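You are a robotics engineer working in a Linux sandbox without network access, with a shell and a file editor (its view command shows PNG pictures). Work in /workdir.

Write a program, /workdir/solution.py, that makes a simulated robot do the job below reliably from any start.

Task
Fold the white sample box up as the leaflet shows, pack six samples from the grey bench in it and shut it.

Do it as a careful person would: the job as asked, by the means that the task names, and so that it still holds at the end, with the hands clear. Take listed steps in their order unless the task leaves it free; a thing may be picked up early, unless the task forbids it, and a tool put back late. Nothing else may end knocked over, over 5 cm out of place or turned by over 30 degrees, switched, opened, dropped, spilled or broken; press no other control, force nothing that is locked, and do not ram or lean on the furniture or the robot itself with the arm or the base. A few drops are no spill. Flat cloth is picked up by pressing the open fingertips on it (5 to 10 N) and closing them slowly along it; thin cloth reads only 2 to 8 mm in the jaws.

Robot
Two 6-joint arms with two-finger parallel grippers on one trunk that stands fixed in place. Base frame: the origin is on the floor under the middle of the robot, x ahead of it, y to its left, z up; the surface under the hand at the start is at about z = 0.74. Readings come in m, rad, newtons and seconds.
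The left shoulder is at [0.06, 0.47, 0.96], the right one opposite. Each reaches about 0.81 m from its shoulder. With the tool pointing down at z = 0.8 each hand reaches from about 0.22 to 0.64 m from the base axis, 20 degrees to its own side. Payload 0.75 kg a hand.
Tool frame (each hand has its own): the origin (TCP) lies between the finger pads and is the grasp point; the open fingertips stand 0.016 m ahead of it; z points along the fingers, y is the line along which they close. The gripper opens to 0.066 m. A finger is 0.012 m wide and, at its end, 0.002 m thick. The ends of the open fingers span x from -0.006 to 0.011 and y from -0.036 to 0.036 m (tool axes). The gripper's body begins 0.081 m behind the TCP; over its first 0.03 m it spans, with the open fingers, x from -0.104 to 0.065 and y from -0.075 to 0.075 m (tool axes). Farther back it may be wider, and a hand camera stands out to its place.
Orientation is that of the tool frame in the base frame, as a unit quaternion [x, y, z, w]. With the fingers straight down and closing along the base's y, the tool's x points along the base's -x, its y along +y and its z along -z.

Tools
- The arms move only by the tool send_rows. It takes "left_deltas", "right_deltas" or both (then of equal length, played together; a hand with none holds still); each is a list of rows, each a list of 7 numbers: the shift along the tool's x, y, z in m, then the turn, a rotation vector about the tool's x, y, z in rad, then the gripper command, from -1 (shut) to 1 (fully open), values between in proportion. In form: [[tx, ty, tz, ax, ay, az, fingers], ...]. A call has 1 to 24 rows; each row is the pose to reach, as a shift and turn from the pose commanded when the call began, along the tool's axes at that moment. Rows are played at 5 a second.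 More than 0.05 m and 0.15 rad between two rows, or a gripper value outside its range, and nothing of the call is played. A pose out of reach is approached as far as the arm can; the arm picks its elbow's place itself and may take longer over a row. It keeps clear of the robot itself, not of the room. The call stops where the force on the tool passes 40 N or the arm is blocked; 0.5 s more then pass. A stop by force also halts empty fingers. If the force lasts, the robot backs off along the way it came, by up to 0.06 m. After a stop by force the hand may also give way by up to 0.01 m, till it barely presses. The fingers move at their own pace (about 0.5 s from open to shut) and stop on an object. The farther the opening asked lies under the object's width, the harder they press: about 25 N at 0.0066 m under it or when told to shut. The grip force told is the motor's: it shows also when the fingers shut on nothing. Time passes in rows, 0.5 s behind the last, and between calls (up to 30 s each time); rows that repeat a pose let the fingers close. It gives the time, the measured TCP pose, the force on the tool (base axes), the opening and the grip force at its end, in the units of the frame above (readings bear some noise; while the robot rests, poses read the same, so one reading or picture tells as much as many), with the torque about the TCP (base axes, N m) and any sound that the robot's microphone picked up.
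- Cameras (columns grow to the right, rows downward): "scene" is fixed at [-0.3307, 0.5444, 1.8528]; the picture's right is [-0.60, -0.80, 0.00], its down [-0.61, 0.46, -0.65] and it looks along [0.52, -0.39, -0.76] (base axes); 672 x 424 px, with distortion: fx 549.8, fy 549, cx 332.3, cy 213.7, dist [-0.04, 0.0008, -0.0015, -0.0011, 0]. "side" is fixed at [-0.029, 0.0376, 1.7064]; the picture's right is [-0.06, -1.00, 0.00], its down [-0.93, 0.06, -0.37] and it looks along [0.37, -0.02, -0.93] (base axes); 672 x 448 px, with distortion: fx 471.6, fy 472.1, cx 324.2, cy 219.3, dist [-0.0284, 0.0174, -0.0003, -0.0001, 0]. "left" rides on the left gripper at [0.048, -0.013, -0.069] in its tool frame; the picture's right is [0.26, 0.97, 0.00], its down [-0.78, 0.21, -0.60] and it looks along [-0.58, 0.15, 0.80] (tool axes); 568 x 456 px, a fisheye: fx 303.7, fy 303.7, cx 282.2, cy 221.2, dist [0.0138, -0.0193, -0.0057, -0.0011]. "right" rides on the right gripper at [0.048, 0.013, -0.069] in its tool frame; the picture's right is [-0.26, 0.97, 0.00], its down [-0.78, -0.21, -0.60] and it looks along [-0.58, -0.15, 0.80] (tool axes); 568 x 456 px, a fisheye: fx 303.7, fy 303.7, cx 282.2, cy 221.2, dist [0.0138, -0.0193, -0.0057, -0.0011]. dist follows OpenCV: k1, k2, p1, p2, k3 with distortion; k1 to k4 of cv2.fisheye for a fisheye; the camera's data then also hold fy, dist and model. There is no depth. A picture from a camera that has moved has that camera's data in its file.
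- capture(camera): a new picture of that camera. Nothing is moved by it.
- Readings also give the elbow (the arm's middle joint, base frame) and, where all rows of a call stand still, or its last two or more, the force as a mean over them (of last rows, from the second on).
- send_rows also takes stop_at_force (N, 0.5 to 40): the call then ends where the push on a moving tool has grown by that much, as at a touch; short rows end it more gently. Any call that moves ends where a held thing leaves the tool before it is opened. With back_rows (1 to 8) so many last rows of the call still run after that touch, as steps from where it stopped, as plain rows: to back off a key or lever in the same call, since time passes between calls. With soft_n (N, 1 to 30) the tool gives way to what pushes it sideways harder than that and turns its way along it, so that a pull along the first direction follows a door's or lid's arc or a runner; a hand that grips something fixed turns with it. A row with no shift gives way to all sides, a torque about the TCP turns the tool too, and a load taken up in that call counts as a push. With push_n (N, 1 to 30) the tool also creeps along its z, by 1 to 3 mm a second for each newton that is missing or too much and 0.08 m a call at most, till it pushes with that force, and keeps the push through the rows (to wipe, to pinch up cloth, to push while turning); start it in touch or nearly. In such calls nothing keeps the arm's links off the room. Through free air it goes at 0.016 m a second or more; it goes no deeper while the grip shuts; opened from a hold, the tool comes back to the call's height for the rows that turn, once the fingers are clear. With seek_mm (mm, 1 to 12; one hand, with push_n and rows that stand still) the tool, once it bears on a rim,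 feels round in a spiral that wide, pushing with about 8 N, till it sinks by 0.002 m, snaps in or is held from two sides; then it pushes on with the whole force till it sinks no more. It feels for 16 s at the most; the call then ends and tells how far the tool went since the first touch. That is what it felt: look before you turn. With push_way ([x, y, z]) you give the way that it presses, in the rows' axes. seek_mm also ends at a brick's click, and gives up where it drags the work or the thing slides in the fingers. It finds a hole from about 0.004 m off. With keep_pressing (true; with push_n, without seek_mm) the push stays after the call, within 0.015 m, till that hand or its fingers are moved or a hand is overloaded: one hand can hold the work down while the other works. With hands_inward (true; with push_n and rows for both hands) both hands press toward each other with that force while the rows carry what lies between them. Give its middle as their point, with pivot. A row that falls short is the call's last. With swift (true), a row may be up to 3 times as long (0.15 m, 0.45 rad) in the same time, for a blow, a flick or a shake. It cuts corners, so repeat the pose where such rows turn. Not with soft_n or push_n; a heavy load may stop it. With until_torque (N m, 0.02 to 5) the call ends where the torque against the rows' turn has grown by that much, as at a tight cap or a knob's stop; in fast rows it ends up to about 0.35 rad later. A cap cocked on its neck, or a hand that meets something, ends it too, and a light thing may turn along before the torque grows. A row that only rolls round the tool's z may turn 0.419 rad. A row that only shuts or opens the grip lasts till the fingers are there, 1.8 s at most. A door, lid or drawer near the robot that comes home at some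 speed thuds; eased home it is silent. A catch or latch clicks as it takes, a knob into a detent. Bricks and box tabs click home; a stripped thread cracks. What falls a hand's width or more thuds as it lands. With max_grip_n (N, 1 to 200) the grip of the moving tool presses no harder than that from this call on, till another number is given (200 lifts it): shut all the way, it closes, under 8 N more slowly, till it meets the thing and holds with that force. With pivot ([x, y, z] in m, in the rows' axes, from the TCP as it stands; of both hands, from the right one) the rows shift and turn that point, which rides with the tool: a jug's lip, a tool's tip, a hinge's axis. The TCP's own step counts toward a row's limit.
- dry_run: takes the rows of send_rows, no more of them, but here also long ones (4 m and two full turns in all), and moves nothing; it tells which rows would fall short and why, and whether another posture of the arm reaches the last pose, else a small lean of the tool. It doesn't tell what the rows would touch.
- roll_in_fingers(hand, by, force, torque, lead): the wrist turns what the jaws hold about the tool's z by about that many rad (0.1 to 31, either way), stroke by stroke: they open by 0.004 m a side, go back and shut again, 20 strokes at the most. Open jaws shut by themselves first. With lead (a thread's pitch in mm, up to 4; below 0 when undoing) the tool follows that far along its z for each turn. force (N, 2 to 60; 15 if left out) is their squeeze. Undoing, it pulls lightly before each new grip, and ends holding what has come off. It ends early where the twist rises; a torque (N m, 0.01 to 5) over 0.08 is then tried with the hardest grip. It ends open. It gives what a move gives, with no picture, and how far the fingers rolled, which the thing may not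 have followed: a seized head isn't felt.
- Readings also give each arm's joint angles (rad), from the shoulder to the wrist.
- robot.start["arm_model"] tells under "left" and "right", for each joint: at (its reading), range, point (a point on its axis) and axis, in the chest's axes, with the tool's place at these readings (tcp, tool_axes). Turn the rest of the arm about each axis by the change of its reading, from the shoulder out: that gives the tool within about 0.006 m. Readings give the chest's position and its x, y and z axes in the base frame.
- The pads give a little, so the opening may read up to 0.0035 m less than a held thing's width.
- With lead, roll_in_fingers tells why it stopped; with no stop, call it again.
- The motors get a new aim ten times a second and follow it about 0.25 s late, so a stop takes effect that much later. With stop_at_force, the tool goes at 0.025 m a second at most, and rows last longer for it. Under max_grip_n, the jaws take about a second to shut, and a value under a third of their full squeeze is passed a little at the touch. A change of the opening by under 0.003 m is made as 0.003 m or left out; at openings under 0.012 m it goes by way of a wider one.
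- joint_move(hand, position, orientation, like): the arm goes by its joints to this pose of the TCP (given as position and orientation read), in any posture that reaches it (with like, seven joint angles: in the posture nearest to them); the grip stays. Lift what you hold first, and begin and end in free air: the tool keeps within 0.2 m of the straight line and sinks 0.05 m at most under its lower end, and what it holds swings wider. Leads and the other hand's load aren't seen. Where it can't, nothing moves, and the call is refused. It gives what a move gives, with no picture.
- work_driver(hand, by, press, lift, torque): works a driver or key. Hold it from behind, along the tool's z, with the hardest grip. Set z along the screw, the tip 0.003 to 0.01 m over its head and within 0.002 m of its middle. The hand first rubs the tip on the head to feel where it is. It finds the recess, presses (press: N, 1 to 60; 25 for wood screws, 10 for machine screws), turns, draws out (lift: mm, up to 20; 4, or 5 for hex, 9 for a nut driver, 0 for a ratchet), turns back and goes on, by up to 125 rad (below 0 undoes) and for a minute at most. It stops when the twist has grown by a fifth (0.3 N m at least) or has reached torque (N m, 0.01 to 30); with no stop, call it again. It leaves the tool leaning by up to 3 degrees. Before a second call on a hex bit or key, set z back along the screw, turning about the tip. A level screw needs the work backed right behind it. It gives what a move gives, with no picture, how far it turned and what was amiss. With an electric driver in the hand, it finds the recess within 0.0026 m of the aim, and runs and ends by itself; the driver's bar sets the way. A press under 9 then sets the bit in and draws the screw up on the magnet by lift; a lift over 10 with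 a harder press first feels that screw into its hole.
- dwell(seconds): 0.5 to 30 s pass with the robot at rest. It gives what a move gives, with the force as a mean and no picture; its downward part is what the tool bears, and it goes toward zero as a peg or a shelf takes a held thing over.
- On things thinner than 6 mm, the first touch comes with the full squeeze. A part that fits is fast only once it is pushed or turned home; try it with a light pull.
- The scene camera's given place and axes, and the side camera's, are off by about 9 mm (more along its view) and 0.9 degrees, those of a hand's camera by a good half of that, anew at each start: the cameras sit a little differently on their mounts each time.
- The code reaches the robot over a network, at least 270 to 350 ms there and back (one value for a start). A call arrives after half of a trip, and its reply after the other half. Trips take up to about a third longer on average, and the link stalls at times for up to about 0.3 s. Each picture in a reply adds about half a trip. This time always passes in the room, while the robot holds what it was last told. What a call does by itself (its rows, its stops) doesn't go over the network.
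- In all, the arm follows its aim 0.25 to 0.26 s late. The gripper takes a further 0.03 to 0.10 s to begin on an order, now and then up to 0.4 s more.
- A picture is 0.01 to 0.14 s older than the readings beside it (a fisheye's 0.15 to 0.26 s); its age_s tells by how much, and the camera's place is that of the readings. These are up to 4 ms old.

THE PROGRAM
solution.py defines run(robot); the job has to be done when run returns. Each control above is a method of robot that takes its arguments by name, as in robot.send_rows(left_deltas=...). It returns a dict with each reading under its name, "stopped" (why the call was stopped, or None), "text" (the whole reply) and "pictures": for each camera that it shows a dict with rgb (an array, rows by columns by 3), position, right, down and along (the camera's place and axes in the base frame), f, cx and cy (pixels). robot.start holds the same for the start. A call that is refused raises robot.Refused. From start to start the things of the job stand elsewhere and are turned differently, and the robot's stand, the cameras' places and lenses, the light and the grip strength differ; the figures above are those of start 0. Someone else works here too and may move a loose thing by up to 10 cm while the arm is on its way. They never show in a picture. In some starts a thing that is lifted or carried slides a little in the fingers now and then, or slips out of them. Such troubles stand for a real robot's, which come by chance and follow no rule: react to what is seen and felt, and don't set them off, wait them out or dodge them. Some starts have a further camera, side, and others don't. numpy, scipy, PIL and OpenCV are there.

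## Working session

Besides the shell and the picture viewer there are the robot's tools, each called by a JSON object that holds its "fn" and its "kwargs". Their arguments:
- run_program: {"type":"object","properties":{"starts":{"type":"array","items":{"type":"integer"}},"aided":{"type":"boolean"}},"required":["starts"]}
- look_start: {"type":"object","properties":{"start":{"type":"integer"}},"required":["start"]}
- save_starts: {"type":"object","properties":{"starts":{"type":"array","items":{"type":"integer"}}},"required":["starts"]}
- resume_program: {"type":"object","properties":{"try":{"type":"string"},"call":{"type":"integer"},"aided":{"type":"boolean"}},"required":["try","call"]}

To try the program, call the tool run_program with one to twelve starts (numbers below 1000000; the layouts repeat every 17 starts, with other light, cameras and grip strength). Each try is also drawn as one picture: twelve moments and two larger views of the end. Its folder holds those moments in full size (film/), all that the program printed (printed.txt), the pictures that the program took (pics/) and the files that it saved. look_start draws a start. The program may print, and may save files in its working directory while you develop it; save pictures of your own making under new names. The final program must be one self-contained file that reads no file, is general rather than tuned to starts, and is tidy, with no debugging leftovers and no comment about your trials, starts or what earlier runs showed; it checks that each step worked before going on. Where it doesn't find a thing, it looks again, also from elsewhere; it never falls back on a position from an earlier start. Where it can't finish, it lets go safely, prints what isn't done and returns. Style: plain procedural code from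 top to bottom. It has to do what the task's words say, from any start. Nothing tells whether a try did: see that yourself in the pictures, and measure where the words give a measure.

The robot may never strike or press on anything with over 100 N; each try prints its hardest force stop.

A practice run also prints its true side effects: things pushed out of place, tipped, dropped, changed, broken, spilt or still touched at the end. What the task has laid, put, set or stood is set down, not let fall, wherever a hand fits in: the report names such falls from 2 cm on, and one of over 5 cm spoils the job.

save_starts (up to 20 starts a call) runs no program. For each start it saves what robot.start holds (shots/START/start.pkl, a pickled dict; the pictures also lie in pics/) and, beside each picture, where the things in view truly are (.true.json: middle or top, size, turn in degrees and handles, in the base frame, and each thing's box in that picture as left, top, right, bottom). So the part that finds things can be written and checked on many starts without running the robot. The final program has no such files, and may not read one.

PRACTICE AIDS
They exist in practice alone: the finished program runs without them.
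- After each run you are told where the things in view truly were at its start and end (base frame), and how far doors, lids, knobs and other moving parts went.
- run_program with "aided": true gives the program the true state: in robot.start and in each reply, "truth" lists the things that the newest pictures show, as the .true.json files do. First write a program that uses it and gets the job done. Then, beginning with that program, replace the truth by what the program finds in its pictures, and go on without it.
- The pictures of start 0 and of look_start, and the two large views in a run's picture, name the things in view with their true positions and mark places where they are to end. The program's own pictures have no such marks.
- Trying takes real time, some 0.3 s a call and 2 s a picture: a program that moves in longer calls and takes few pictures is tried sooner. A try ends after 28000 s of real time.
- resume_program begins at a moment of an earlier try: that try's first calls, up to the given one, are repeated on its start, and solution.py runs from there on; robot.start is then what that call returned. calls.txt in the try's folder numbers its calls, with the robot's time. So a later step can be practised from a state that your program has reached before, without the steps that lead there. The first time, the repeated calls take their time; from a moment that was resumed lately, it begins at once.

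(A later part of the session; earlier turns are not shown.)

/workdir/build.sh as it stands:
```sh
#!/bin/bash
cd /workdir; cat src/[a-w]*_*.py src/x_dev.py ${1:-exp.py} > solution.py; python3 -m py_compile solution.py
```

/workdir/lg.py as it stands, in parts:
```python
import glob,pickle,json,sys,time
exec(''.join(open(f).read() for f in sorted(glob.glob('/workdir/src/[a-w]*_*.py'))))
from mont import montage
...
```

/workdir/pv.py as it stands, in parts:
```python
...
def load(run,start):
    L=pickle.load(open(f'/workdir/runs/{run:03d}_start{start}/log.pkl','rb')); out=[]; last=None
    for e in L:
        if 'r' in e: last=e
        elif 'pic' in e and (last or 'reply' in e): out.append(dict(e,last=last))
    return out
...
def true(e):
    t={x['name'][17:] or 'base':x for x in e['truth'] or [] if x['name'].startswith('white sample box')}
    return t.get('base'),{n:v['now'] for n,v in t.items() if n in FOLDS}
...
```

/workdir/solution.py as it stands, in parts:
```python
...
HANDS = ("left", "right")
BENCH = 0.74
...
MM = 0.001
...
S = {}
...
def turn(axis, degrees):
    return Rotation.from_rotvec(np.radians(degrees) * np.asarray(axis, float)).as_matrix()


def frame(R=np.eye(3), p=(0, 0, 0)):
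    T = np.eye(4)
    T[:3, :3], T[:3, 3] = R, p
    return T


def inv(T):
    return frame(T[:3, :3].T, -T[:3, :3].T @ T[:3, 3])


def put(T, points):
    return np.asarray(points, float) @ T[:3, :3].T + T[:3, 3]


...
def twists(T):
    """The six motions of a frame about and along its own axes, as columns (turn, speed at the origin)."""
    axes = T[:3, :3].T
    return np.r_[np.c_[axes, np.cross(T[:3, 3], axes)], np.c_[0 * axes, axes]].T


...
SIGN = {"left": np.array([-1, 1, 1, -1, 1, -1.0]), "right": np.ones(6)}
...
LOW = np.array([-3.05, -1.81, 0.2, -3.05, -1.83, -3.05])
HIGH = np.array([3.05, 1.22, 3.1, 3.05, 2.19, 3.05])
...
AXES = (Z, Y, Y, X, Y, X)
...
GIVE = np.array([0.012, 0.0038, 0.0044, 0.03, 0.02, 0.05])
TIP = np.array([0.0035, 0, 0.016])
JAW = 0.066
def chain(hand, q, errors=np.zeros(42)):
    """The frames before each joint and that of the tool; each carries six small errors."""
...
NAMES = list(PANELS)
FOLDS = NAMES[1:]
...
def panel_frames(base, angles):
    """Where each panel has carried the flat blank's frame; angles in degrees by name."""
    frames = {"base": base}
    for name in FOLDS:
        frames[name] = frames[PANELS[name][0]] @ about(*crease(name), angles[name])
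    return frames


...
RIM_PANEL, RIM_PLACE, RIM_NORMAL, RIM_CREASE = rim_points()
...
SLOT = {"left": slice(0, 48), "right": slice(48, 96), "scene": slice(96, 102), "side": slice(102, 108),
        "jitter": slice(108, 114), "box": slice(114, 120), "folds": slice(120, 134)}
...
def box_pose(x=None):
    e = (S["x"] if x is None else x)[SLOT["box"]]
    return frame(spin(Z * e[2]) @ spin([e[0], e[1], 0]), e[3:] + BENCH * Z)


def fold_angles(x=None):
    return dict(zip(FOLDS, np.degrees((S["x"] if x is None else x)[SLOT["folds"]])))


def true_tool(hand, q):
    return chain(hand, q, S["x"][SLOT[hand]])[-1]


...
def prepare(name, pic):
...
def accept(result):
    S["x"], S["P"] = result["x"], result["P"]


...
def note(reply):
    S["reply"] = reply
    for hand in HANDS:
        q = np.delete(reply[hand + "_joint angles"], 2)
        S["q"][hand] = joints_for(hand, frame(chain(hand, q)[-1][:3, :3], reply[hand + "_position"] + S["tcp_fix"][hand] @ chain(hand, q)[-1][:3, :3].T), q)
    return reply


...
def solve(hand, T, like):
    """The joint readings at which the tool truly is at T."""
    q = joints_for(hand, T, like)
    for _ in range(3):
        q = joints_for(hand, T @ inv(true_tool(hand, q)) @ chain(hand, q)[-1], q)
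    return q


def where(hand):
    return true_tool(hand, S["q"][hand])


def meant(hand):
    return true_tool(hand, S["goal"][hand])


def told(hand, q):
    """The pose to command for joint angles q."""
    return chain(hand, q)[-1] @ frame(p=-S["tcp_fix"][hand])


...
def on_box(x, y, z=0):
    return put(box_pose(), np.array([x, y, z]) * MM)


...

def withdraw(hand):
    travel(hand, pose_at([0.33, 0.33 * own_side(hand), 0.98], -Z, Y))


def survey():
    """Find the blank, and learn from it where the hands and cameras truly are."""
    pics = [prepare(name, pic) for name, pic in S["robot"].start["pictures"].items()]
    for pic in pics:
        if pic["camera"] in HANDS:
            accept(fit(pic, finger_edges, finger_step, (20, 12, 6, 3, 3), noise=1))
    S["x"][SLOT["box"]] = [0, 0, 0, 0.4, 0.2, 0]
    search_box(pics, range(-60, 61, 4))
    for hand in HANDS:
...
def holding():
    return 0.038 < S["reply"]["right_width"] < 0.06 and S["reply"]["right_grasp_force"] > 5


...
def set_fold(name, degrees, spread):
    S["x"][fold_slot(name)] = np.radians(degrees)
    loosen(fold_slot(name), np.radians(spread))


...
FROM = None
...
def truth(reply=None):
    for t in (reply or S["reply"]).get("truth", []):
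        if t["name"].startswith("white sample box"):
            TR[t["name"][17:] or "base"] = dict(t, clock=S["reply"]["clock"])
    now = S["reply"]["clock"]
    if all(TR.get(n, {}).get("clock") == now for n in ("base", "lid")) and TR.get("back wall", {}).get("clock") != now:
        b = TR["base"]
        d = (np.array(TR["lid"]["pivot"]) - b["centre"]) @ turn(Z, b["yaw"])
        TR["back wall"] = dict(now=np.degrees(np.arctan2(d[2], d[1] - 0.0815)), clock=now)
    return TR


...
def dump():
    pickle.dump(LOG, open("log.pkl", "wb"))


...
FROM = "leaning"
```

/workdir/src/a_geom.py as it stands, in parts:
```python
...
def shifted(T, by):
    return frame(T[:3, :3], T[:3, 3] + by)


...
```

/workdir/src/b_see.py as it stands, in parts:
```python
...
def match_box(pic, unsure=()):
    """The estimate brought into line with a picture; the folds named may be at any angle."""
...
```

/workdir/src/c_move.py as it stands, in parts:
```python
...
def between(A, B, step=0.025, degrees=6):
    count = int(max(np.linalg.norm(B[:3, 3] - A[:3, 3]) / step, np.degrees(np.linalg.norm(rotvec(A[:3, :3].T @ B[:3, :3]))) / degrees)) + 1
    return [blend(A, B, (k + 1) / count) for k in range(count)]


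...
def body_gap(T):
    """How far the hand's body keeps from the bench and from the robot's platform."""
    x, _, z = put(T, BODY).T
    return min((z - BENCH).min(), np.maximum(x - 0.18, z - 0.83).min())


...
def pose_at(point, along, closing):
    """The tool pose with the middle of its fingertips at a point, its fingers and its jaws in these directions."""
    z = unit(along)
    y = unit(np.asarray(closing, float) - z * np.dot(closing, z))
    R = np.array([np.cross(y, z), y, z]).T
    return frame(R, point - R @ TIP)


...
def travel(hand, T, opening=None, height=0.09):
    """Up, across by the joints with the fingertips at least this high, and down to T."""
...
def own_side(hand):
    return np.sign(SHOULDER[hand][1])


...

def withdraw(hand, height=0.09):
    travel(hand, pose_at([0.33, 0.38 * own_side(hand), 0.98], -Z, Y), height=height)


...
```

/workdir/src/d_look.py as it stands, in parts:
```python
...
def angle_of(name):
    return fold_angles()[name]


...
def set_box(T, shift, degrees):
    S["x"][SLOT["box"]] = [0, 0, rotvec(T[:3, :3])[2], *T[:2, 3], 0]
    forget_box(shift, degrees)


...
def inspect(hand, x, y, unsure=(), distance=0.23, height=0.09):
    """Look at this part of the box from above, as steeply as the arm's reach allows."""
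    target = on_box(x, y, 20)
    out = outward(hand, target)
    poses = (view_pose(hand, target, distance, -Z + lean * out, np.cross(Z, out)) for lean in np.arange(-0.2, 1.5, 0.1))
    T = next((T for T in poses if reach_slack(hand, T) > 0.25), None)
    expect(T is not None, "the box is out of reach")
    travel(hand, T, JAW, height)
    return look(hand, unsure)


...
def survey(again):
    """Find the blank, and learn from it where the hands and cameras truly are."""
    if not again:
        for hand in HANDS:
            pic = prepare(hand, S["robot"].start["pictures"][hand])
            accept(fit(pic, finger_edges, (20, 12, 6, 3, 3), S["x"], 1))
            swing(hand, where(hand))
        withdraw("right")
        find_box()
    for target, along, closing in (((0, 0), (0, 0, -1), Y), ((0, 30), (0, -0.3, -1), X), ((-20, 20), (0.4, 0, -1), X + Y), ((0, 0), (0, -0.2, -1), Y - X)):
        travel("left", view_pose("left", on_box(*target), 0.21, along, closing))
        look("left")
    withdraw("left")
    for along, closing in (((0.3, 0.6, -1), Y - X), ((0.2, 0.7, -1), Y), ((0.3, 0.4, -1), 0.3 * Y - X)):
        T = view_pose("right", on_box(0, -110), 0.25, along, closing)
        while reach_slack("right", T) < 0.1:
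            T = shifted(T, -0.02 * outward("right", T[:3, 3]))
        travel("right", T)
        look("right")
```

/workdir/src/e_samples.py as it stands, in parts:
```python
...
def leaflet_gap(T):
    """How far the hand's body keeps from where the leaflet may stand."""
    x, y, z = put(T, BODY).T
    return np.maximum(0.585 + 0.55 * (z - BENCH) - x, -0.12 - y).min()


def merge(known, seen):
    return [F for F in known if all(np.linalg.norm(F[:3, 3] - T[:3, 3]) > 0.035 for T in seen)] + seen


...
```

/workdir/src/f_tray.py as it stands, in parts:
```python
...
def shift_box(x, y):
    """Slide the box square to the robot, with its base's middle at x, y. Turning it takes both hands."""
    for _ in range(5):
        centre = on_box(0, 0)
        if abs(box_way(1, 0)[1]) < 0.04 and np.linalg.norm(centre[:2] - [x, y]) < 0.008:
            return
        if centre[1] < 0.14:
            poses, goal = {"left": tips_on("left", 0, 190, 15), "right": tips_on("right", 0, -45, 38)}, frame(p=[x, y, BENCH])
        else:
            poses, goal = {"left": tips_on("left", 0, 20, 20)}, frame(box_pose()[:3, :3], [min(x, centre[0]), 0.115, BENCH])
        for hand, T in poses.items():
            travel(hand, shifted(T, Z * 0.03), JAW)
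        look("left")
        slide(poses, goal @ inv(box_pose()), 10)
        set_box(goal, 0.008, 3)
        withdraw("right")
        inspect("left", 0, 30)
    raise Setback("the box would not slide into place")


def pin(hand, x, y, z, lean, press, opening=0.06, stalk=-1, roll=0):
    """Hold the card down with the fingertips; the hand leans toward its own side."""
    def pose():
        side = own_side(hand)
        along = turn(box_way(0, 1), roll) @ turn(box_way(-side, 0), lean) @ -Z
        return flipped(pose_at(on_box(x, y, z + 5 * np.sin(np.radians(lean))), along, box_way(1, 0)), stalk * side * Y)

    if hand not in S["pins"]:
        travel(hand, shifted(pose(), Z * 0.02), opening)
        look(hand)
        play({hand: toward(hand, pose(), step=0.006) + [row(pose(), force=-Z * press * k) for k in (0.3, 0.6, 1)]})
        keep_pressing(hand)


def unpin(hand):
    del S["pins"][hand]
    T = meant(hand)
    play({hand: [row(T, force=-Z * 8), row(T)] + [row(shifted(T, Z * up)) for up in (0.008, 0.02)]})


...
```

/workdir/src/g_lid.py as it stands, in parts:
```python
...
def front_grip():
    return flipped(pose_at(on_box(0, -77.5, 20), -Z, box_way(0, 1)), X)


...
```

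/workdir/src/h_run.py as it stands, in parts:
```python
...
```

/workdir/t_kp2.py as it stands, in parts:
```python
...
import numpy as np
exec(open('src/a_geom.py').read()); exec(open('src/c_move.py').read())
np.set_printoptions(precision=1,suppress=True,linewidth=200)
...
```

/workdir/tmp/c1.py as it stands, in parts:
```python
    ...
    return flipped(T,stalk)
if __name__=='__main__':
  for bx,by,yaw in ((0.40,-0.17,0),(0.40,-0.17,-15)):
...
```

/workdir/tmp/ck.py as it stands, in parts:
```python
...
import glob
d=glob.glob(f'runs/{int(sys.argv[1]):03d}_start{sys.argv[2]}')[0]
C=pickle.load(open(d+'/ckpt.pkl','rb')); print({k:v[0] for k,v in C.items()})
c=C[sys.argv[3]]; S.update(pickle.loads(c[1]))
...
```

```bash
        edge, inward = on_panel("inner wall", 0, -175.5, zip(FRONT, (front, top, roll - top)))
        lean = np.interp(angle, [30, 90], [32, 0])
        slope = max(angle, 114 - lean)
        reach = min(0.01, (edge[2] - BENCH - 0.003) / max(0.1, np.sin(np.radians(min(slope, 90)))))
        tip = edge - ray(out, slope) * reach + out * gap - inward * np.interp(angle, [180, 240], [0.001, 0])
        opening = np.clip((on_box(0, -83.5) - tip) @ out + np.interp(angle, [150, 180, 210], [0.015, 0.006, 0]), 0, JAW) * (angle > 130)
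        T = flipped(finger_at(tip, ray(out, 270 - lean), out, opening), X)
        return row(T, opening, ray(out, 180 + front - np.interp(angle, [30, 90], [30, 0])) * force, tip)

    travel("right", shifted(push(*front_state(), gap=0.008)[0], Z * 0.03), 0)
    look("right")
    first = front_state()
    stops = [first] + [stop for stop in ((35, 22), (40, 60), (50, 85), (70, 85), (87, 85), (89, 110), (90, 135)) if sum(stop) > sum(first)]
    rows = toward("right", push(*first, gap=0.008)[0], step=0.008) + [push(*first, gap=gap) for gap in (0.008, 0.004, 0)] + [push(*first, 4)]
    play({"right": rows + [push(*p, 4) for p in stages(*stops[:2], step=4)]})
    play({"right": [push(*p, 4) for p in stages(*stops[1:], step=5)]})


def latch():
    """Pinch the double wall together and tilt the hand, so that the tabs ride over the base to their slots."""
    out = box_way(0, -1)

    def pinch(width, tilt, height, opening=None, force=3):
        T = flipped(finger_at(on_box(0, -83.5, height), ray(out, 270 - tilt), -out, width * MM), X)
        return row(T, width * MM if opening is None else opening, -out * force)

    if S["opening"]["right"] == JAW:
        travel("right", pinch(33, -2, 60, force=0)[0], 0.033)
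    for _ in range(4):
        play({"right": [pinch(*p) for p in ((33, -2, 24), (31, -4, 19), (29, -6, 14), (28, -8, 10), (28, -8, 10))]})
        play({"right": [pinch(width, tilt, 13, 0) for width, tilt in ((24, -8), (20, -8), (18, -8), (15, -4), (13, 0), (11, 4), (11, 4))]})
        if S["reply"]["right_width"] < 0.012:
            break
    expect(0.006 < S["reply"]["right_width"] < 0.012, "the inner wall did not come down")
    play({"right": [pinch(11, tilt, 13, 0) for tilt in (0, -4, -8)] + [pinch(11, -4, 16, 0.025, 0)] * 3})
    move("right", shifted(meant("right"), Z * 0.06), step=0.015)
    for name, angle in zip(SIDES + FRONT_EARS + FRONT, (90, 90, 90, 90, 90, 82, 97)):
        set_fold(name, angle, 5 if angle != 90 else 1.5)
    forget_box(0.001, 0.5)


def pin_wall_top(press=22):
    pin("right", 0, -76, 48, 0, press, stalk=1)


def fold_front(again):
    pin_base()
    if on_panel("inner wall", 0, -175.5)[0][2] < BENCH + 0.004:
        rub_up("right", "inner wall", (0, -175.5), (0, -81.5), 38 + 3 * again, X)
        for name, angle in zip(FRONT, (7, 4, 2)):
            set_fold(name, angle, 3)
        inspect("right", 0, -110)
        expect(on_panel("inner wall", 0, -175.5)[0][2] > BENCH + 0.004, "the front wall stayed flat")
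    if sum(front_state()) < 240:
        roll_front()
    latch()
    pin_wall_top(22 + 2 * min(again, 2))
    for name in FRONT:
        set_fold(name, 90, 1.5)
    expect(S["clicks"] >= 2 or again > 1, "the tabs did not click")
    unpin("left")


def fold_back_ears(again):
    for name in BACK_EARS:
        if angle_of(name) < 80:
            pin_wall_top()
            sweep_ear("left", name, 168 + 2 * again, 1)
    inspect("left", 0, 110, BACK_EARS)
    expect(min(map(angle_of, BACK_EARS)) > 79, "a back ear did not stay in")
    if "right" in S["pins"]:
        unpin("right")
E
cat > src/g_lid.py <<'E'


# ---------------------------------------------------------------- the lid

def front_grip():
    return flipped(pose_at(on_box(0, -77.5, 20), -Z, box_way(0, 1)), X)


def grip_front():
    """The right hand holds the tray by its front wall."""
    if "right" not in S["pins"]:
        travel("right", shifted(front_grip(), Z * 0.05), 0.04)
        look("right")
        T = front_grip()
        play({"right": toward("right", T) + [row(T)] + [row(T, 0)] * 4 + [row(T, 0, -Z * 8)] * 2})
        expect(0.006 < S["reply"]["right_width"] < 0.012, "I missed the front wall")
        keep_pressing("right")


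def raise_lid(again):
    """Tip the tray so that the lid leaves the bench, slip a finger under it, and swing it up with the back wall."""
    def fork(chord, slope, depth):
        out = box_way(0, 1)
        tip = on_box(-30, 81.5, 1.5) + ray(out, chord) * 0.232 + ray(out, 180 + max(slope, chord)) * depth * MM
        return row(flipped(finger_at(tip, ray(out, 180 + slope), ray(out, 90 + slope), JAW), X), JAW)

    grip_front()
    if angle_of("back wall") < 25:
        first, top = max(12, angle_of("back wall") + 0.8 * angle_of("lid") - 2), 100 + 4 * again
        travel("left", *fork(first, 28, -25)[:2])
        tipped = [row(about(on_box(0, -83), box_way(1, 0), angle) @ meant("right"), 0, -Z * 8) for angle in np.linspace(0, 17 + 12 - first, 8)]
        play({"right": tipped + tipped[-1:] * 2})
        keep_pressing("right")
        play({"left": [fork(first, 28, depth) for depth in np.linspace(-25, 45, 7)]})
        play({"right": tipped[::-1] + tipped[:1] * 2})
        keep_pressing("right")
        play({"left": [fork(*p) for p in stages((first, 28, 45), (30, 38, 50), (60, 45, 55), (top, 58, 60))]})
        play({"left": [fork(*p) for p in stages((top, 58, 60), (60, 50, 45), (45, 45, 20), (45, 45, -30), step=8)]})
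        set_fold("back wall", 38, 6)
        set_fold("lid", 2, 3)
        forget_box(0.002, 1)
    inspect_lid(["back wall"])
    expect(angle_of("back wall") > 25, "the lid did not stay up")


def inspect_lid(unsure):
    travel("left", view_pose("left", on_box(0, 215, 100), 0.23, -Z - 0.1 * box_way(0, 1), box_way(1, 0)), JAW, 0.22)
    look("left", unsure)


def bend_in_air(name, spot, along, stops):
    """Take a flap of the raised lid by its faces and carry it through (back wall, flap) angles."""
    G = pose_at(np.array([*spot, 1.5]) * MM, along, -Z)

    def grip(wall, angle, back=0.0):
        return panel(name, {"back wall": wall, name: angle}) @ G @ frame(p=-Z * back)

    travel("left", grip(angle_of("back wall"), angle_of(name), 0.05), 0.05, height=0.22)
    look("left")
    first = angle_of("back wall"), angle_of(name)
    play({"left": [row(grip(*first, back)) for back in (0.05, 0.04, 0.03, 0.02, 0.01, 0, 0)] + [row(grip(*first), 0)] * 4})
    expect(0.0008 < S["reply"]["left_width"] < 0.005, "I missed the " + name)
    play({"left": [row(grip(*p)) for p in stages(first, stops[0])]})
    play({"left": [row(grip(*p)) for p in stages(*stops)] + [row(grip(*stops[1]), 0.025)] * 3 + [row(grip(*stops[1], back)) for back in (0.015, 0.03, 0.05)]})
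    set_fold("back wall", 35, 4)
    set_fold("lid", angle_of("lid"), 3)
    set_fold(name, stops[1][1] - 3, 4)


def bend_lid_flaps(again):
    """The wings are bent only so far that they stay springy: their friction on the sides keeps the lid shut."""
    for name, spot, along, stops in (("left lid wing", (-117.5, 250), (0.24, -0.97, 0), ((42, 98), (42, 52))),
                                     ("right lid wing", (117.5, 250), (-0.24, -0.97, 0), ((42, 98), (42, 52))),
                                     ("lid flap", (-30, 301), (0, -1, 0), ((24, 112), (36, 60)))):
        if angle_of(name) < 38:
            grip_front()
            bend_in_air(name, spot, along, stops)
            inspect_lid([name])
            expect(angle_of(name) >= 38, f"the {name} did not stay bent")
    withdraw("left", 0.22)


# ---------------------------------------------------------------- packing

SLOTS = ((55, 35), (-54, 35), (0.5, 35), (55, -31), (-54, -31), (0.5, -31))


def carry_box(x, y, yaw):
    """Slide the tray by its front wall."""
    goal = frame(turn(Z, yaw), [x, y, BENCH])
    if len(between(box_pose(), goal, 0.015, 5)) > 1:
        grip_front()
        T = meant("right")
        end = goal @ inv(box_pose()) @ T
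        del S["pins"]["right"]
        play({"right": [row(P, 0, -Z * 2) for P in between(T, end, 0.01, 2)] + [row(end, 0, -Z * 2)] + [row(end, 0.04)] * 3 + [row(shifted(end, Z * up)) for up in (0.02, 0.04, 0.06)]})
        set_box(goal, 0.004, 2)


def put_in(grip, x, y):
    """Set the held sample down in the tray, with the outer finger staying clear of the side."""
    def pose():
        return box_pose() @ frame(p=np.array([x, y, 3]) * MM) @ grip

    travel("right", shifted(pose(), Z * 0.052), height=0.068)
    look("right")
    if holding():
        T, width = pose(), S["reply"]["right_width"]
        play({"right": toward("right", shifted(T, Z * 0.003), step=0.009) + [row(T), row(T)]})
        T = shifted(T, -box_way(1, 0) * np.sign(round(x / 50)) * 0.0015)
        play({"right": [row(T, width + 0.004)] * 3 + [row(shifted(T, Z * up)) for up in (0.005, 0.012, 0.03, 0.05)]})
        forget_box(0.002, 1)


def pack(again):
    carry_box(0.41, -0.12, -10)
    grip = flipped(pose_at(Z * 0.012, -Z, X), -Y)
    for _ in range(16):
        packed = packed_in(inspect("right", 0, 0))
        if len(packed) == 6:
            return
        loose = S["samples"] = S["samples"] if len(S["samples"]) == 6 - len(packed) else find_samples(6 - len(packed))
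        loose.sort(key=lambda T: np.linalg.norm(T[:3, 3] - on_box(0, 0)))
        sample = loose.pop(0)
        sample = sample if sample[0, 0] > 0 else sample @ frame(turn(Z, 180))
        free = [slot for slot in SLOTS if all(np.linalg.norm(T[:3, 3] - on_box(*slot, 3)) > 0.04 for T in packed)]
        expect(free, "there is no room left in the box")
        if pick(sample, grip):
            put_in(grip, *free[0])
    raise Setback("the samples could not be packed")


# ---------------------------------------------------------------- shutting

def lid_at(theta, **flaps):
    """The folds when the lid stands theta degrees above the tray."""
    wall = min(90, 180 - theta - np.interp(theta, [80, 145], [10, 0]))
    return dict(zip(LID, (wall, 180 - theta - wall)), **{name.replace("_", " "): angle for name, angle in flaps.items()})


def lid_angle():
    return 180 - angle_of("back wall") - angle_of("lid")


def set_lid(theta, spread):
    for name, angle in lid_at(theta).items():
        set_fold(name, angle, spread)


def near_corner(theta, wing, depth, slope):
    """The left fingertips astride the lid's near crease, pushing the lid."""
    folds = lid_at(theta, left_lid_wing=wing)
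    inner, down = on_panel("lid", -62, 241.5, folds)
    outer = on_panel("left lid wing", -92.5 - depth, 241.5, folds)[0]
    across = unit(inner - outer)
    T = flipped(pose_at((inner + outer) / 2, -np.cross(across, np.cross(ray(box_way(0, 1), slope), across)), across), -Y)
    return row(shifted(T, -down * 0.005 * abs(T[:3, 0] @ down)), np.linalg.norm(inner - outer), down * 1.5)


def near_wing(theta, wing, push=0.0):
    """One left fingertip on the near wing, the other just over the lid."""
    folds, width = lid_at(theta, left_lid_wing=wing), 0.064
    lid, outer = panel("lid", folds), on_panel("left lid wing", -121.5, 243.5, folds)[0]
    x, y, z = put(inv(lid), outer)
    across = unit(put(lid, [x + np.sqrt(width ** 2 - (z + 0.006) ** 2), y, -0.006]) - outer)
    T = flipped(finger_at(outer, -np.cross(across, np.cross(ray(box_way(0, 1), 62), across)), across, width), -Y)
    return row(T, width, box_way(1, 0) * push, outer)


def far_wing(theta, wing, push=0.0, back=0.0, opening=0.0):
    """The right hand's grip on the faces of the far wing."""
    G = pose_at(np.array([118.5, 246.5, 1.5]) * MM, turn(Z, -37) @ -Y, Z)
    return row(panel("right lid wing", lid_at(theta, right_lid_wing=wing)) @ G @ frame(p=-Z * back), opening, box_way(-1, 0) * push)


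def front_corner(theta, flap, behind, depth, push=0.0):
    """The right fingertips astride the lid's front crease."""
    folds = lid_at(theta, lid_flap=flap)
    upper = on_panel("lid", 45, 279.5 - behind, folds)[0]
    lower, inward = on_panel("lid flap", 45, 279.5 + depth, folds)
    T = flipped(pose_at((upper + lower) / 2, np.cross(box_way(1, 0), lower - upper), lower - upper), X)
    return row(T, np.linalg.norm(lower - upper), inward * push)


def short_of(hand, way):
    """How far the fingertips are short of where they are meant to be, along a direction."""
    return (put(meant(hand), TIP) - put(where(hand), TIP)) @ way


def backstop(hand, x, y, z, lean, height):
    """Stand the fingertips against a wall, so that the tray can't slide that way."""
    side = own_side(hand)
    T = flipped(pose_at(on_box(x, y, z), turn(box_way(-side, 0), lean) @ -Z, box_way(1, 0)), -Y)
    travel(hand, shifted(T, box_way(0, side) * 0.02), 0.05, height)
    move(hand, T, step=0.006)


def lean_lid():
    first = lid_angle() + 18
    backstop("right", 0, -86, 33, 40, 0.09)
    stops = [stop for stop in ((163, 5, 35, 42), (120, 5, 35, 45), (90, 5, 35, 55), (70, 20, 35, 60), (53, 35, 34, 62)) if stop[0] < first + 20]
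    travel("left", shifted(near_corner(*stops[0])[0], box_way(0, 1) * 0.05), 0.064, height=0.17)
    play({"left": [near_corner(*p) for p in stages(*stops)]})
    set_lid(53, 2)
    forget_box(0.002, 1)
    look("left")
    move("right", shifted(meant("right"), box_way(0, -1, 1) * 0.03))


def wings_in():
    """Squeeze both wings in against each other and lower them between the sides."""
    def squeeze(*stops, step=5):
        path = stages(*stops, step=step)
        play({"left": [near_wing(p[0], p[1], p[3]) for p in path], "right": [far_wing(p[0], p[2], p[3]) for p in path]})

    travel("right", far_wing(lid_angle(), angle_of("right lid wing"), 0, 0.06)[0], 0.04, height=0.06)
    look("right")
    theta, wing, push = lid_angle(), angle_of("right lid wing"), 5.0
    play({"right": [far_wing(theta, wing, 0, back, 0.04) for back in (0.05, 0.04, 0.03, 0.02, 0.01, 0, 0)] + [far_wing(theta, wing)] * 4})
    expect(0.0008 < S["reply"]["right_width"] < 0.005, "I missed the far wing")
    move("left", *near_wing(theta, 40)[:2], 0.005)
    squeeze((theta, 40, wing, 0), (53, 50, 60, 0), (53, 98, 95, push))
    for high, low in ((53, 53), (53, 53), (53, 48), (48, 44), (44, 39), (39, 34)):
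        before, push = push, np.clip(push + 300 * (short_of("left", box_way(1, 0)) + short_of("right", box_way(-1, 0))), 2, 12)
        squeeze((high, 98, 95, before), (low, 98, 95, push), (low, 98, 95, push), step=2.5)
    squeeze((34, 98, 95, push), (34, 88, 90, 0.7 * push), (34, 80, 88, 0))
    on_lid = near_corner(34, 55, 30, 60)
    play({"left": toward("left", *on_lid[:2], 0.005) + [on_lid]})
    play({"right": [far_wing(34, 90, 0, back, 0.008) for back in (0, 0, 0, 0.01, 0.025, 0.05, 0.075)]})
    play({"left": [near_corner(*p) for p in stages((34, 55, 30, 60), (22, 55, 26, 58), step=3)]})
    set_lid(22, 2)
    for name in WINGS:
        set_fold(name, 88, 3)
    forget_box(0.003, 1.5)
    look("right")


def tuck_in():
    """Bend the lid's flap down behind the front wall and press the lid home."""
    def press(theta, lean, force=0.0, up=0.0):
        spot = on_panel("lid", 45, 253.5, lid_at(theta))[0] + Z * up
        return row(flipped(finger_at(spot, ray(box_way(0, 1), 270 + lean), box_way(0, -1), 0.05), X), 0.05, -Z * force, spot)

    T, opening, _ = front_corner(22, 45, 30, 28)
    travel("right", shifted(T, Z * 0.03), opening, height=0.14)
    move("right", T, step=0.008)
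    move("left", shifted(meant("left"), box_way(0, 0.7, 1) * 0.05))
    backstop("left", -20, 86, 36, 45, 0.11)
    play({"right": [front_corner(*p) for p in stages((22, 45, 30, 28, 0), (22, 56, 30, 27, 0), (21, 108, 26, 24, 7))]})
    play({"right": [front_corner(*p) for p in stages((21, 108, 26, 24, 7), (9, 106, 26, 21, 7), step=2)]})
    play({"right": [press(*p) for p in stages((9, 35), (8, 5), (0, -5), step=4)] + [press(0, -5, force) for force in (4, 8, 12, 12)]})
    play({"right": [press(0, -5, force) for force in (6, 0)] + [press(0, -5, 0, up) for up in (0.005, 0.02, 0.06)]})
    move("left", shifted(meant("left"), box_way(0, 1, 1) * 0.05))
    set_lid(0, 2)
    set_fold("lid flap", 89, 2)
    forget_box(0.008, 3)


def shut(again):
    carry_box(0.41, -0.12, -10)
    lean_lid()
    wings_in()
    tuck_in()
    withdraw("left")
    inspect("right", 0, -20)
    expect(lid_angle() < 3, "the lid is not down")
E
cat > src/h_run.py <<'E'


# ---------------------------------------------------------------- the job

# what is done, how, and the folds that a failed try may leave at any angle
STEPS = (("finding the blank", survey, []),
         ("putting the samples aside", clear_bench, []),
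         ("starting the sides", start_sides, SIDES),
         ("folding the sides up", fold_sides, SIDES + FRONT_EARS + BACK_EARS),
         ("turning the front ears in", fold_front_ears, FRONT_EARS),
         ("rolling the front wall over", fold_front, FRONT + FRONT_EARS + FRONT),
         ("turning the back ears in", fold_back_ears, BACK_EARS),
         ("raising the back wall", raise_lid, LID),
         ("bending the lid's flaps", bend_lid_flaps, LID + WINGS + ["lid flap"]),
         ("packing the samples", pack, []),
         ("shutting the lid", shut, LID + WINGS + ["lid flap"]))
TRIES = 4


def stand_back():
    """Put down what is held and take both hands away."""
    if holding() and "taken" in S:
        set_down(S["taken"], 0.07)
    for hand in HANDS:
        let_go(hand, 0.05 * (put(where(hand), TIP)[2] < BENCH + 0.2))
    for hand in HANDS:
        withdraw(hand, 0.09 + 0.13 * (angle_of("back wall") > 10))


def carry_out(step, folds):
    """Try a step till it works. After a setback, let go and see afresh how the box stands."""
    for again in range(TRIES):
        try:
            if again:
                stand_back()
                find_box()
                inspect("left", 0, 40, folds, 0.3, 0.2)
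            step(again)
            return True
        except (Setback, S["robot"].Refused) as trouble:
            print("Setback:", trouble)
    return False


def run(robot):
    begin(robot)
    for number, (_, step, folds) in enumerate(STEPS):
        if not carry_out(step, folds):
            print("Not done:", ", ".join(name for name, _, _ in STEPS[number:]))
            break
    else:
        print("The box is folded, packed and shut.")
    carry_out(lambda again: None, []) if False else stand_back()
E
mv src/d_job.py old/d_job_064.py
```

```text
(no output)
```

```bash
cd /workdir; python3 - <<'E'
p='src/h_run.py'; s=open(p).read()
s=s.replace('''    carry_out(lambda again: None, []) if False else stand_back()
''','''    try:
        stand_back()
    except (Setback, robot.Refused) as trouble:
        print("The hands could not be taken away:", trouble)
''')
open(p,'w').write(s)
E
cat > src/x_dev.py <<'E'


import pickle, sys, base64, zlib, time
np.set_printoptions(precision=1, suppress=True, linewidth=200)
LOG, TR, SHOWN, CKPT, CALLS, TRACE = [], {}, {}, {}, [0], []
RESUME = FROM = UNTIL = None
CHEAT = True
AB = {n: "".join(w[0] for w in n.split()) for n in NAMES}
fmt = lambda v, d=0: ",".join(f"{x:.{d}f}" for x in v)


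def trace(s, loud=False):
    s = f"{S['reply']['clock']:.0f} {s}"
    TRACE.append(s)
    if loud:
        print(s)


def truth(reply=None):
    reply = reply or S["reply"]
    now = CALLS[0]
    for t in reply.get("truth", []):
        if t["name"].startswith("white sample box"):
            TR[t["name"][17:] or "base"] = dict(t, call=now)
    TR["samples"] = dict(all=[t for t in reply.get("truth", []) if t["name"] == "sample"])
    if all(TR.get(n, {}).get("call") == now for n in ("base", "lid")) and TR.get("back wall", {}).get("call") != now:
        b = TR["base"]
        d = (np.array(TR["lid"]["pivot"]) - b["centre"]) @ turn(Z, b["yaw"])
        TR["back wall"] = dict(now=np.degrees(np.arctan2(d[2], d[1] - 0.0815)), call=now)
    return TR


def state():
    t = TR
    if "base" not in t:
        return ""
    b = t["base"]
    s = f"box {b['centre'][0]*1000:.0f},{b['centre'][1]*1000:.0f},{b['yaw']:.0f}" + (f" t{b['tilt']}" if b["tilt"] else "")
    if SHOWN.get("box") == s:
        s = ""
    else:
        SHOWN["box"] = s
    return s + "".join(f" {AB[n]}={v['now']:.0f}" for n, v in t.items() if n in FOLDS and abs(v["now"] - SHOWN.get(n, 0)) > 1.4 and not SHOWN.update({n: v["now"]}))


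def caller():
    f = sys._getframe(2)
    names = []
    while f and len(names) < 2:
        if f.f_code.co_name not in ("play", "move", "note", "look", "squeeze", "_play", "<lambda>", "inspect", "wrapped", "carry_out"):
            names.append(f.f_code.co_name + (f":{f.f_lineno - f.f_code.co_firstlineno}" if not names else ""))
        f = f.f_back
    return names[0] if not names[0].startswith("travel") else "travel<" + names[1]


_note = note
def note(reply):
    _note(reply)
    truth(reply)
    for line in reply["text"].split("\n"):
        if line and not line.startswith(("left_", "right_", "chest", "clock", "left joints", "right joints", "stops so far")):
            trace("## " + line[:160])
    return reply


_play = play
def play(paths, **options):
    who = caller()
    try:
        _play(paths, **options)
    finally:
        s, B, r = state(), inv(box_pose()), S["reply"]
        if not who.startswith("travel") or s or holding():
            for h in paths:
                tip = put(B @ where(h), TIP) * 1000
                s += f" |{h[0]} {fmt(tip)} lag {fmt(tip - put(B @ meant(h), TIP) * 1000)} w{r[h + '_width'] * 1000:.1f} g{r[h + '_grasp_force']:.0f} F{fmt(np.array(r[h + '_force']) @ B[:3, :3].T)}"
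            if holding() and TR["samples"]["all"]:
                t = min(TR["samples"]["all"], key=lambda t: np.linalg.norm(t["centre"] - where("right")[:3, 3]))
                s += f" held {fmt((put(inv(where('right')), t['centre']) - TIP) * 1000)} t{t['tilt']}"
            trace(f"#{CALLS[0]} {who} {s}")


_picture = picture
def picture(name):
    reply = S["robot"].capture(camera=name)
    pic = prepare(name, reply["pictures"][name])
    truth(reply)
    seen = list(TR["samples"]["all"])
    if "truth" in reply and name != "scene":
        truth(S["robot"].capture(camera="scene"))
    S["pic"] = pic
    LOG.append(dict(pic={k: v for k, v in pic.items() if k not in ("grey", "rgb")}, x=S["x"].copy(), P=S["P"].astype(np.float32), mount=S["mount"], q=dict(S["q"]), who=caller(), call=CALLS[0],
                    reply={k: v for k, v in S["reply"].items() if k not in ("pictures", "truth", "text")}, base=TR.get("base"), samples=seen, held=holding(),
                    folds={n: v["now"] for n, v in TR.items() if n in FOLDS and v["call"] >= CALLS[0] - 1}, png=cv2.imencode(".jpg", pic["rgb"], [1, 97])[1]))
    return pic


def inject(folds):
    b = TR["base"]
    S["x"][116:119] = np.radians(b["yaw"]), *b["centre"][:2]
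    i = np.arange(116, 119)
    S["P"][i] = 0; S["P"][:, i] = 0; S["P"][i, i] = np.square([0.006, 0.0006, 0.0006])
    for n, a in folds.items():
        set_fold(n, a, 0.6)


_look = look
def look(camera, unsure=()):
    x0, P0, failed, t0 = S["x"].copy(), S["P"].copy(), "", time.process_time()
    try:
        _look(camera, unsure)
    except Setback:
        failed = " FAILED"
        if not CHEAT:
            trace(f"look {camera} {caller()} FAILED", True)
            raise
    e = LOG[-1]
    e.update(unsure=list(unsure), after=S["x"].copy(), look=True)
    if "base" in TR:
        b, f, x = TR["base"], fold_angles(), S["x"][SLOT["box"]]
        d, dyaw = (x[3:5] - b["centre"][:2]) * 1000, np.degrees(x[2]) - b["yaw"]
        d -= S.get("offset", 0)
        wrong = {n: a for n, a in e["folds"].items() if abs(f[n] - a) > (4 if n in SIDES + LID + FRONT[:1] else 8)}
        big = bool(failed or wrong or abs(dyaw) > 1.6 or abs(d).max() > (4 if "offset" in S else 25))
        trace(f"#{CALLS[0]} look {camera} {caller()}{failed} err {fmt(d)},{dyaw:.1f} " + " ".join(f"{AB[n]}{f[n]:.0f}/{a:.0f}" for n, a in wrong.items()) + " FIX" * (big and CHEAT) + f" {time.process_time() - t0:.1f}s" + state())
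        if big and CHEAT:
            S["fixes"] = S.get("fixes", 0) + 1
            S["x"], S["P"] = x0, P0
            inject(e["folds"])
            S["x"][117:119] += S.get("offset", 0) * MM
            r = match_box(S["pic"])
            if r["good"].sum() > 25:
                accept(r)
    return S["pic"]


def packed_in(pic):
    inside = [t for t in LOG[-1]["samples"] if (abs(put(inv(box_pose()), t["centre"])[:2]) < [0.095, 0.08]).all()]
    trace("packed " + " ".join(fmt(put(inv(box_pose()), t["centre"]) * 1000) for t in inside))
    return [frame(p=np.array(t["centre"]) - 0.009 * Z) for t in inside]


class Counting:
    def __init__(self, robot):
        self.robot, self.start, self.Refused = robot, robot.start, robot.Refused

    def __getattr__(self, name):
        def call(**kw):
            CALLS[0] += 1
            return getattr(self.robot, name)(**kw)
        return call


def checkpoint(label):
    keep = {k: v for k, v in S.items() if k not in ("robot", "pic")}
    keep["reply"] = {k: v for k, v in S["reply"].items() if k != "pictures"}
    CKPT[label] = (CALLS[0], pickle.dumps(keep), pickle.dumps(TR))


class Done(BaseException):
    pass


def staged(step):
    def wrapped(again):
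        if not again:
            checkpoint(step.__name__)
            if step.__name__ == UNTIL:
                raise Done
        trace(f"== {step.__name__} {again}")
        fixes = S.get("fixes", 0)
        try:
            step(again)
        except (Setback, S["robot"].Refused) as trouble:
            trace(f"{step.__name__} SETBACK {str(trouble)[:90]}", True)
            if again + 1 >= GIVE_UP:
                raise Done
            raise
        if step.__name__ == "survey" and "base" in TR:
            S["offset"] = (S["x"][117:119] - TR["base"]["centre"][:2]) * 1000
        trace(f"{step.__name__} ok" + (f" ({S['fixes'] - fixes} fixes)" if S.get("fixes", 0) > fixes else ""), True)
    wrapped.__name__ = step.__name__
    return wrapped


GIVE_UP = 3
_begin, _run = begin, run
def begin(robot):
    if not RESUME:
        return _begin(robot)
    CALLS[0], saved, tr = pickle.loads(zlib.decompress(base64.b64decode(RESUME)))
    S.update(pickle.loads(saved), robot=robot)
    TR.update(pickle.loads(tr))


def run(robot):
    global STEPS
    names = [step.__name__ for _, step, _ in STEPS]
    STEPS = [(a, staged(globals()[step.__name__]), c) for a, step, c in STEPS[names.index(FROM) if FROM else 0:]]
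    try:
        _run(Counting(robot))
    except Done:
        pass
    finally:
        checkpoint("end")
        open("trace.txt", "w").write("\n".join(TRACE) + "\n")
        pickle.dump(LOG, open("log.pkl", "wb"))
        pickle.dump(CKPT, open("ckpt.pkl", "wb"))
E
cp exp.py old/exp_last.py; echo > exp.py
cat > res.py <<'E'
# python3 res.py RUN START STEP [UNTIL]: build solution.py that resumes at that step
import sys,glob,pickle,base64,zlib,subprocess
subprocess.run(['./build.sh'])
d=glob.glob(f'runs/{int(sys.argv[1]):03d}_start{sys.argv[2]}')[0]
c=pickle.load(open(d+'/ckpt.pkl','rb'))[sys.argv[3]]
open('solution.py','a').write(f'\n\nFROM = "{sys.argv[3]}"\nUNTIL = {repr((sys.argv+[None])[4])}\nRESUME = "{base64.b64encode(zlib.compress(pickle.dumps(c))).decode()}"\n')
print('try',d[5:],'call',c[0])
E
cat > off.py <<'E'
# offline kinematic check against a perfectly tracking fake robot: python3 off.py LAYOUT [FROM_STEP] [UNTIL_STEP]
import glob,pickle,sys,json
from scipy.spatial import cKDTree
exec(''.join(open(f).read() for f in sorted(glob.glob('/workdir/src/[a-w]*_*.py'))))
def boxpts(x,y,z,d=10):
    g=[np.linspace(a,b,max(2,int((b-a)/d)+1)) for a,b in (x,y,z)]
    return np.stack(np.meshgrid(*g),-1).reshape(-1,3)
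BODYP=np.r_[boxpts((-22,22),(-75,75),(-103,-76)),boxpts((-104,-60),(-22,22),(-125,-85)),boxpts((-60,30),(-30,30),(-200,-103),15),boxpts((38,65),(-22,22),(-80,-59))]*MM
def fingers(w):
    P=[]
    for z in np.linspace(8,-76,15):
        d=16-z; hx=min(28,5+d*0.34); t=min(28,1.5+d*0.45)
        P+=[(3.5*(d<30)+sx*hx,s*(w*500+y),z) for s in(-1,1) for sx in(-1,0,1) for y in (d*0.087,t)]
    return np.array(P)*MM
W={}
def caller():
    f=sys._getframe(2); n=[]
    while f and len(n)<2:
        if f.f_code.co_name not in ('play','move','squeeze'): n.append(f.f_code.co_name+f':{f.f_lineno-f.f_code.co_firstlineno}')
        f=f.f_back
    return '<'.join(n)
class Fake:
    Refused=KeyError
    def __init__(s,n):
        s.start=pickle.load(open(f'/workdir/shots/{n}/start.pkl','rb')); s.t=0
    def reply(s):
        r={'stopped':None,'text':'','clock':s.t,'heard':'click'}
        for h in HANDS:
            q=S['goal'][h]; r[h+'_joint angles']=np.insert(q,2,0); r[h+'_position']=told(h,q)[:3,3]; o=S['opening'][h]
            r[h+'_width']=o if o>0 else S['w0']; r[h+'_grasp_force']=20*(o==0)
        return r
    def send_rows(s,**k):
        s.t+=max(len(k.get(h+'_deltas',[])) for h in HANDS)*.2+.9
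        return s.reply()
    def joint_move(s,**k): return s.reply()
def low(k,v,extra=''):
    if v<W.get(k,(9,))[0]: W[k]=(v,extra)
def cloud(h,T,w): return put(T,np.r_[BODYP,fingers(w)])
_play=play
def play(paths,**o):
    who=caller(); W.clear()
    if not who.startswith('travel'): S['w0']={'pick':.045,'put_in':.045,'set_down':.045,'bend_in_air':.002,'wings_in':.002}.get(who.split(':')[0],.009)
    for h,path in paths.items():
        oh=HANDS[h=='left']; tree=cKDTree(cloud(oh,meant(oh),S['opening'][oh])); w=S['opening'][h]; q=S['goal'][h]
        fr=panel_frames(box_pose(),fold_angles())
        bp=cKDTree(np.concatenate([put(fr[n],RIM_PLACE[RIM_PANEL==i]) for i,n in enumerate(NAMES)]))
        for T,op,wr in path:
            w=w if op is None else op; q=solve(h,T,q); qq=q+GIVE*SIGN[h]*[wr@twists(F)[:,:3]@ax for F,ax in zip(chain(h,q),AXES)]; j=np.minimum(qq-LOW,HIGH-qq)
            low('slack',j.min(),f'{h[0]}{j.argmin()+1}'); low('miss',-np.linalg.norm(true_tool(h,q)[:3,3]-T[:3,3]),h[0])
            low('room',body_gap(T),h[0]); low('easel',leaflet_gap(T),h[0]); low('box',bp.query(put(T,BODYP))[0].min(),h[0])
            if len(paths)==1: low('hands',tree.query(cloud(h,T,w))[0].min())
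            if who.startswith('travel'): low('fing',bp.query(put(T,fingers(w)))[0].min(),h[0])
    lim=dict(slack=0.1,miss=-0.001,room=0.01,easel=0.0,box=0.01,hands=0.02,fing=0.004)
    bad=' '.join(f"{k} {v*(1 if k=='slack' else 1000):.{2 if k=='slack' else 0}f}{e}" for k,(v,e) in W.items() if v<lim[k])
    if bad: print('  ',who,bad)
    return _play(paths,**o)
picture=look=lambda *a:None
settle=find_box=lambda *a,**k:None
fit=accept=prepare=lambda *a,**k:None
PACKED=[]
def packed_in(pic): return PACKED
_put=put_in
def put_in(grip,x,y): _put(grip,x,y); PACKED.append(frame(p=on_box(x,y,3)))
def samples_in(pic): return [T for T in SAMPLES]
_pick=pick
def pick(sample,grip):
    r=_pick(sample,grip); SAMPLES[:]=merge(SAMPLES,[sample])[:-1]; return r
_park=park
def park(*a):
    p=_park(*a)
    if p is not None: SAMPLES.append(p)
    return p
if __name__=='__main__':
  for n in map(int,sys.argv[1].split(',')):
    r=Fake(n); begin(r); S['w0']=0.009
    for h in HANDS: S['aim'][h]=told(h,S['q'][h])
    T={}; SAMPLES=[]; PACKED.clear()
    for f in glob.glob(f'/workdir/shots/{n}/pics/*.true.json'):
        t=json.load(open(f)); t=t if isinstance(t,list) else t['things']
        T.update({x['name']:x for x in t}); SAMPLES=merge(SAMPLES,[frame(turn(Z,x['yaw']),[*x['centre'][:2],BENCH]) for x in t if x['name']=='sample'])
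    b=T['white sample box']; set_box(frame(turn(Z,b['yaw']),b['centre']),0,0)
    for _,step,_ in STEPS:
        if step.__name__==(sys.argv+[None])[2]: break
        if step.__name__=='clear_bench' and len(SAMPLES)<6: continue
        try: step(0)
        except Setback as e: print('  SETBACK',e)
        print(n,step.__name__,f'{r.t:.0f}s')
    else: stand_back()
E
time python3 off.py 7
```

```text
7 survey 28s
7 clear_bench 118s
   travel:14<pin:8 hands 1
7 start_sides 229s
   travel:14<pin:8 hands 2
   pin:10<fold_sides:3 hands 10
   travel:14<press_over:12 hands 9
   press_over:16<fold_sides:4 slack 0.05l2
   travel:14<press_over:12 hands 11
7 fold_sides 287s
7 fold_front_ears 348s
   roll_front:19<fold_front:9 hands 18
7 fold_front 403s
   sweep_ear:15<fold_back_ears:4 slack 0.07l2
7 fold_back_ears 442s
7 raise_lid 474s
   travel:14<bend_in_air:7 easel -2l
   bend_in_air:10<bend_lid_flaps:7 easel -6l
   bend_in_air:12<bend_lid_flaps:7 easel -1l
7 bend_lid_flaps 544s
7 pack 688s
   lean_lid:5<shut:2 box 10l
7 shut 782s
real	0m18.859s
user	0m18.892s
sys	0m0.056s
```

```bash
cd /workdir; python3 - <<'E'
def sub(p,a,b,n=1):
    s=open(p).read(); assert s.count(a)>=1,(p,a); open(p,'w').write(s.replace(a,b) if n==0 else s.replace(a,b,n))
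sub('src/c_move.py','''def withdraw(hand, height=0.09):
    travel(hand, pose_at([0.33, 0.38 * own_side(hand), 0.98], -Z, Y), height=height)
''','''def withdraw(hand):
    """Take a hand out of the way, over the lid if that stands up."""
    T = pose_at([0.33, 0.38 * own_side(hand), 0.98], -Z, Y)
    if len(between(meant(hand), T)) > 1 or hand in S["adrift"]:
        travel(hand, T, height=0.22 if hand == "left" and fold_angles()["back wall"] > 10 else 0.09)


def make_room(hand):
    """Withdraw the other hand, unless it holds the box."""
    for other in set(HANDS) - {hand} - set(S["pins"]):
        withdraw(other)
''')
sub('src/f_tray.py','''    if hand not in S["pins"]:
        travel(hand, shifted(pose(), Z * 0.02), opening)''','''    if hand not in S["pins"]:
        make_room(hand)
        travel(hand, shifted(pose(), Z * 0.02), opening)''')
sub('src/d_look.py','''    travel(hand, T, JAW, height)''','''    make_room(hand)
    travel(hand, T, JAW, height)''')
sub('src/f_tray.py','''        withdraw("right")
        inspect("left", 0, 30)''','''        inspect("left", 0, 30)''')
sub('src/f_tray.py','''        unpin("right")
        withdraw("right")
        set_fold''','''        unpin("right")
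        set_fold''')
sub('src/f_tray.py','''        unpin("right")
        withdraw("right")
    inspect''','''        unpin("right")
    inspect''')
sub('src/g_lid.py','withdraw("left", 0.22)','withdraw("left")')
sub('src/g_lid.py','''    withdraw("left")
    inspect("right", 0, -20)''','''    inspect("right", 0, -20)''')
sub('src/g_lid.py','''    if "right" not in S["pins"]:
        travel("right", shifted(front_grip()''','''    if "right" not in S["pins"]:
        make_room("right")
        travel("right", shifted(front_grip()''')
sub('src/h_run.py','withdraw(hand, 0.09 + 0.13 * (angle_of("back wall") > 10))','withdraw(hand)')
E
cat > sub.py <<'E'
def sub(p,a,b,n=1):
    p='/workdir/src/'+p+'.py' if '/' not in p and '.' not in p else p
    s=open(p).read(); assert s.count(a)>=1,(p,a); open(p,'w').write(s.replace(a,b) if n==0 else s.replace(a,b,n))
def cut(p,a,b,new):
    p='/workdir/src/'+p+'.py' if '/' not in p and '.' not in p else p
    s=open(p).read(); i=s.index(a); j=s.index(b,i+1) if b else len(s); open(p,'w').write(s[:i]+new+s[j:])
E
python3 off.py 7 fold_front_ears;  python3 off.py 0,2,5,8,12,14 fold_sides
```

```text
7 survey 28s
7 clear_bench 118s
7 start_sides 230s
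   press_over:16<fold_sides:4 slack 0.05l2
   travel:14<press_over:12 hands 11
7 fold_sides 291s
0 survey 28s
0 clear_bench 125s
0 start_sides 240s
2 survey 29s
   pick:7<pick:1 slack 0.09r2
   pick:9<pick:1 slack 0.09r2
   pick:7<pick:1 slack 0.08r2
   pick:9<pick:1 slack 0.08r2
   pick:7<pick:1 slack 0.09r2
   pick:9<pick:1 slack 0.09r2
2 clear_bench 120s
2 start_sides 239s
5 survey 29s
5 clear_bench 121s
5 start_sides 239s
8 survey 29s
   pick:7<pick:1 slack 0.10r2
   pick:9<pick:1 slack 0.10r2
  SETBACK the samples could not be put aside
8 clear_bench 274s
8 start_sides 388s
12 survey 28s
12 clear_bench 120s
   rub_up:25<start_sides:6 slack 0.08l2
12 start_sides 217s
14 survey 30s
  SETBACK the samples could not be put aside
14 clear_bench 282s
14 start_sides 397s
```

```bash
cd /workdir
./build.sh
```

```text
(no output)
```

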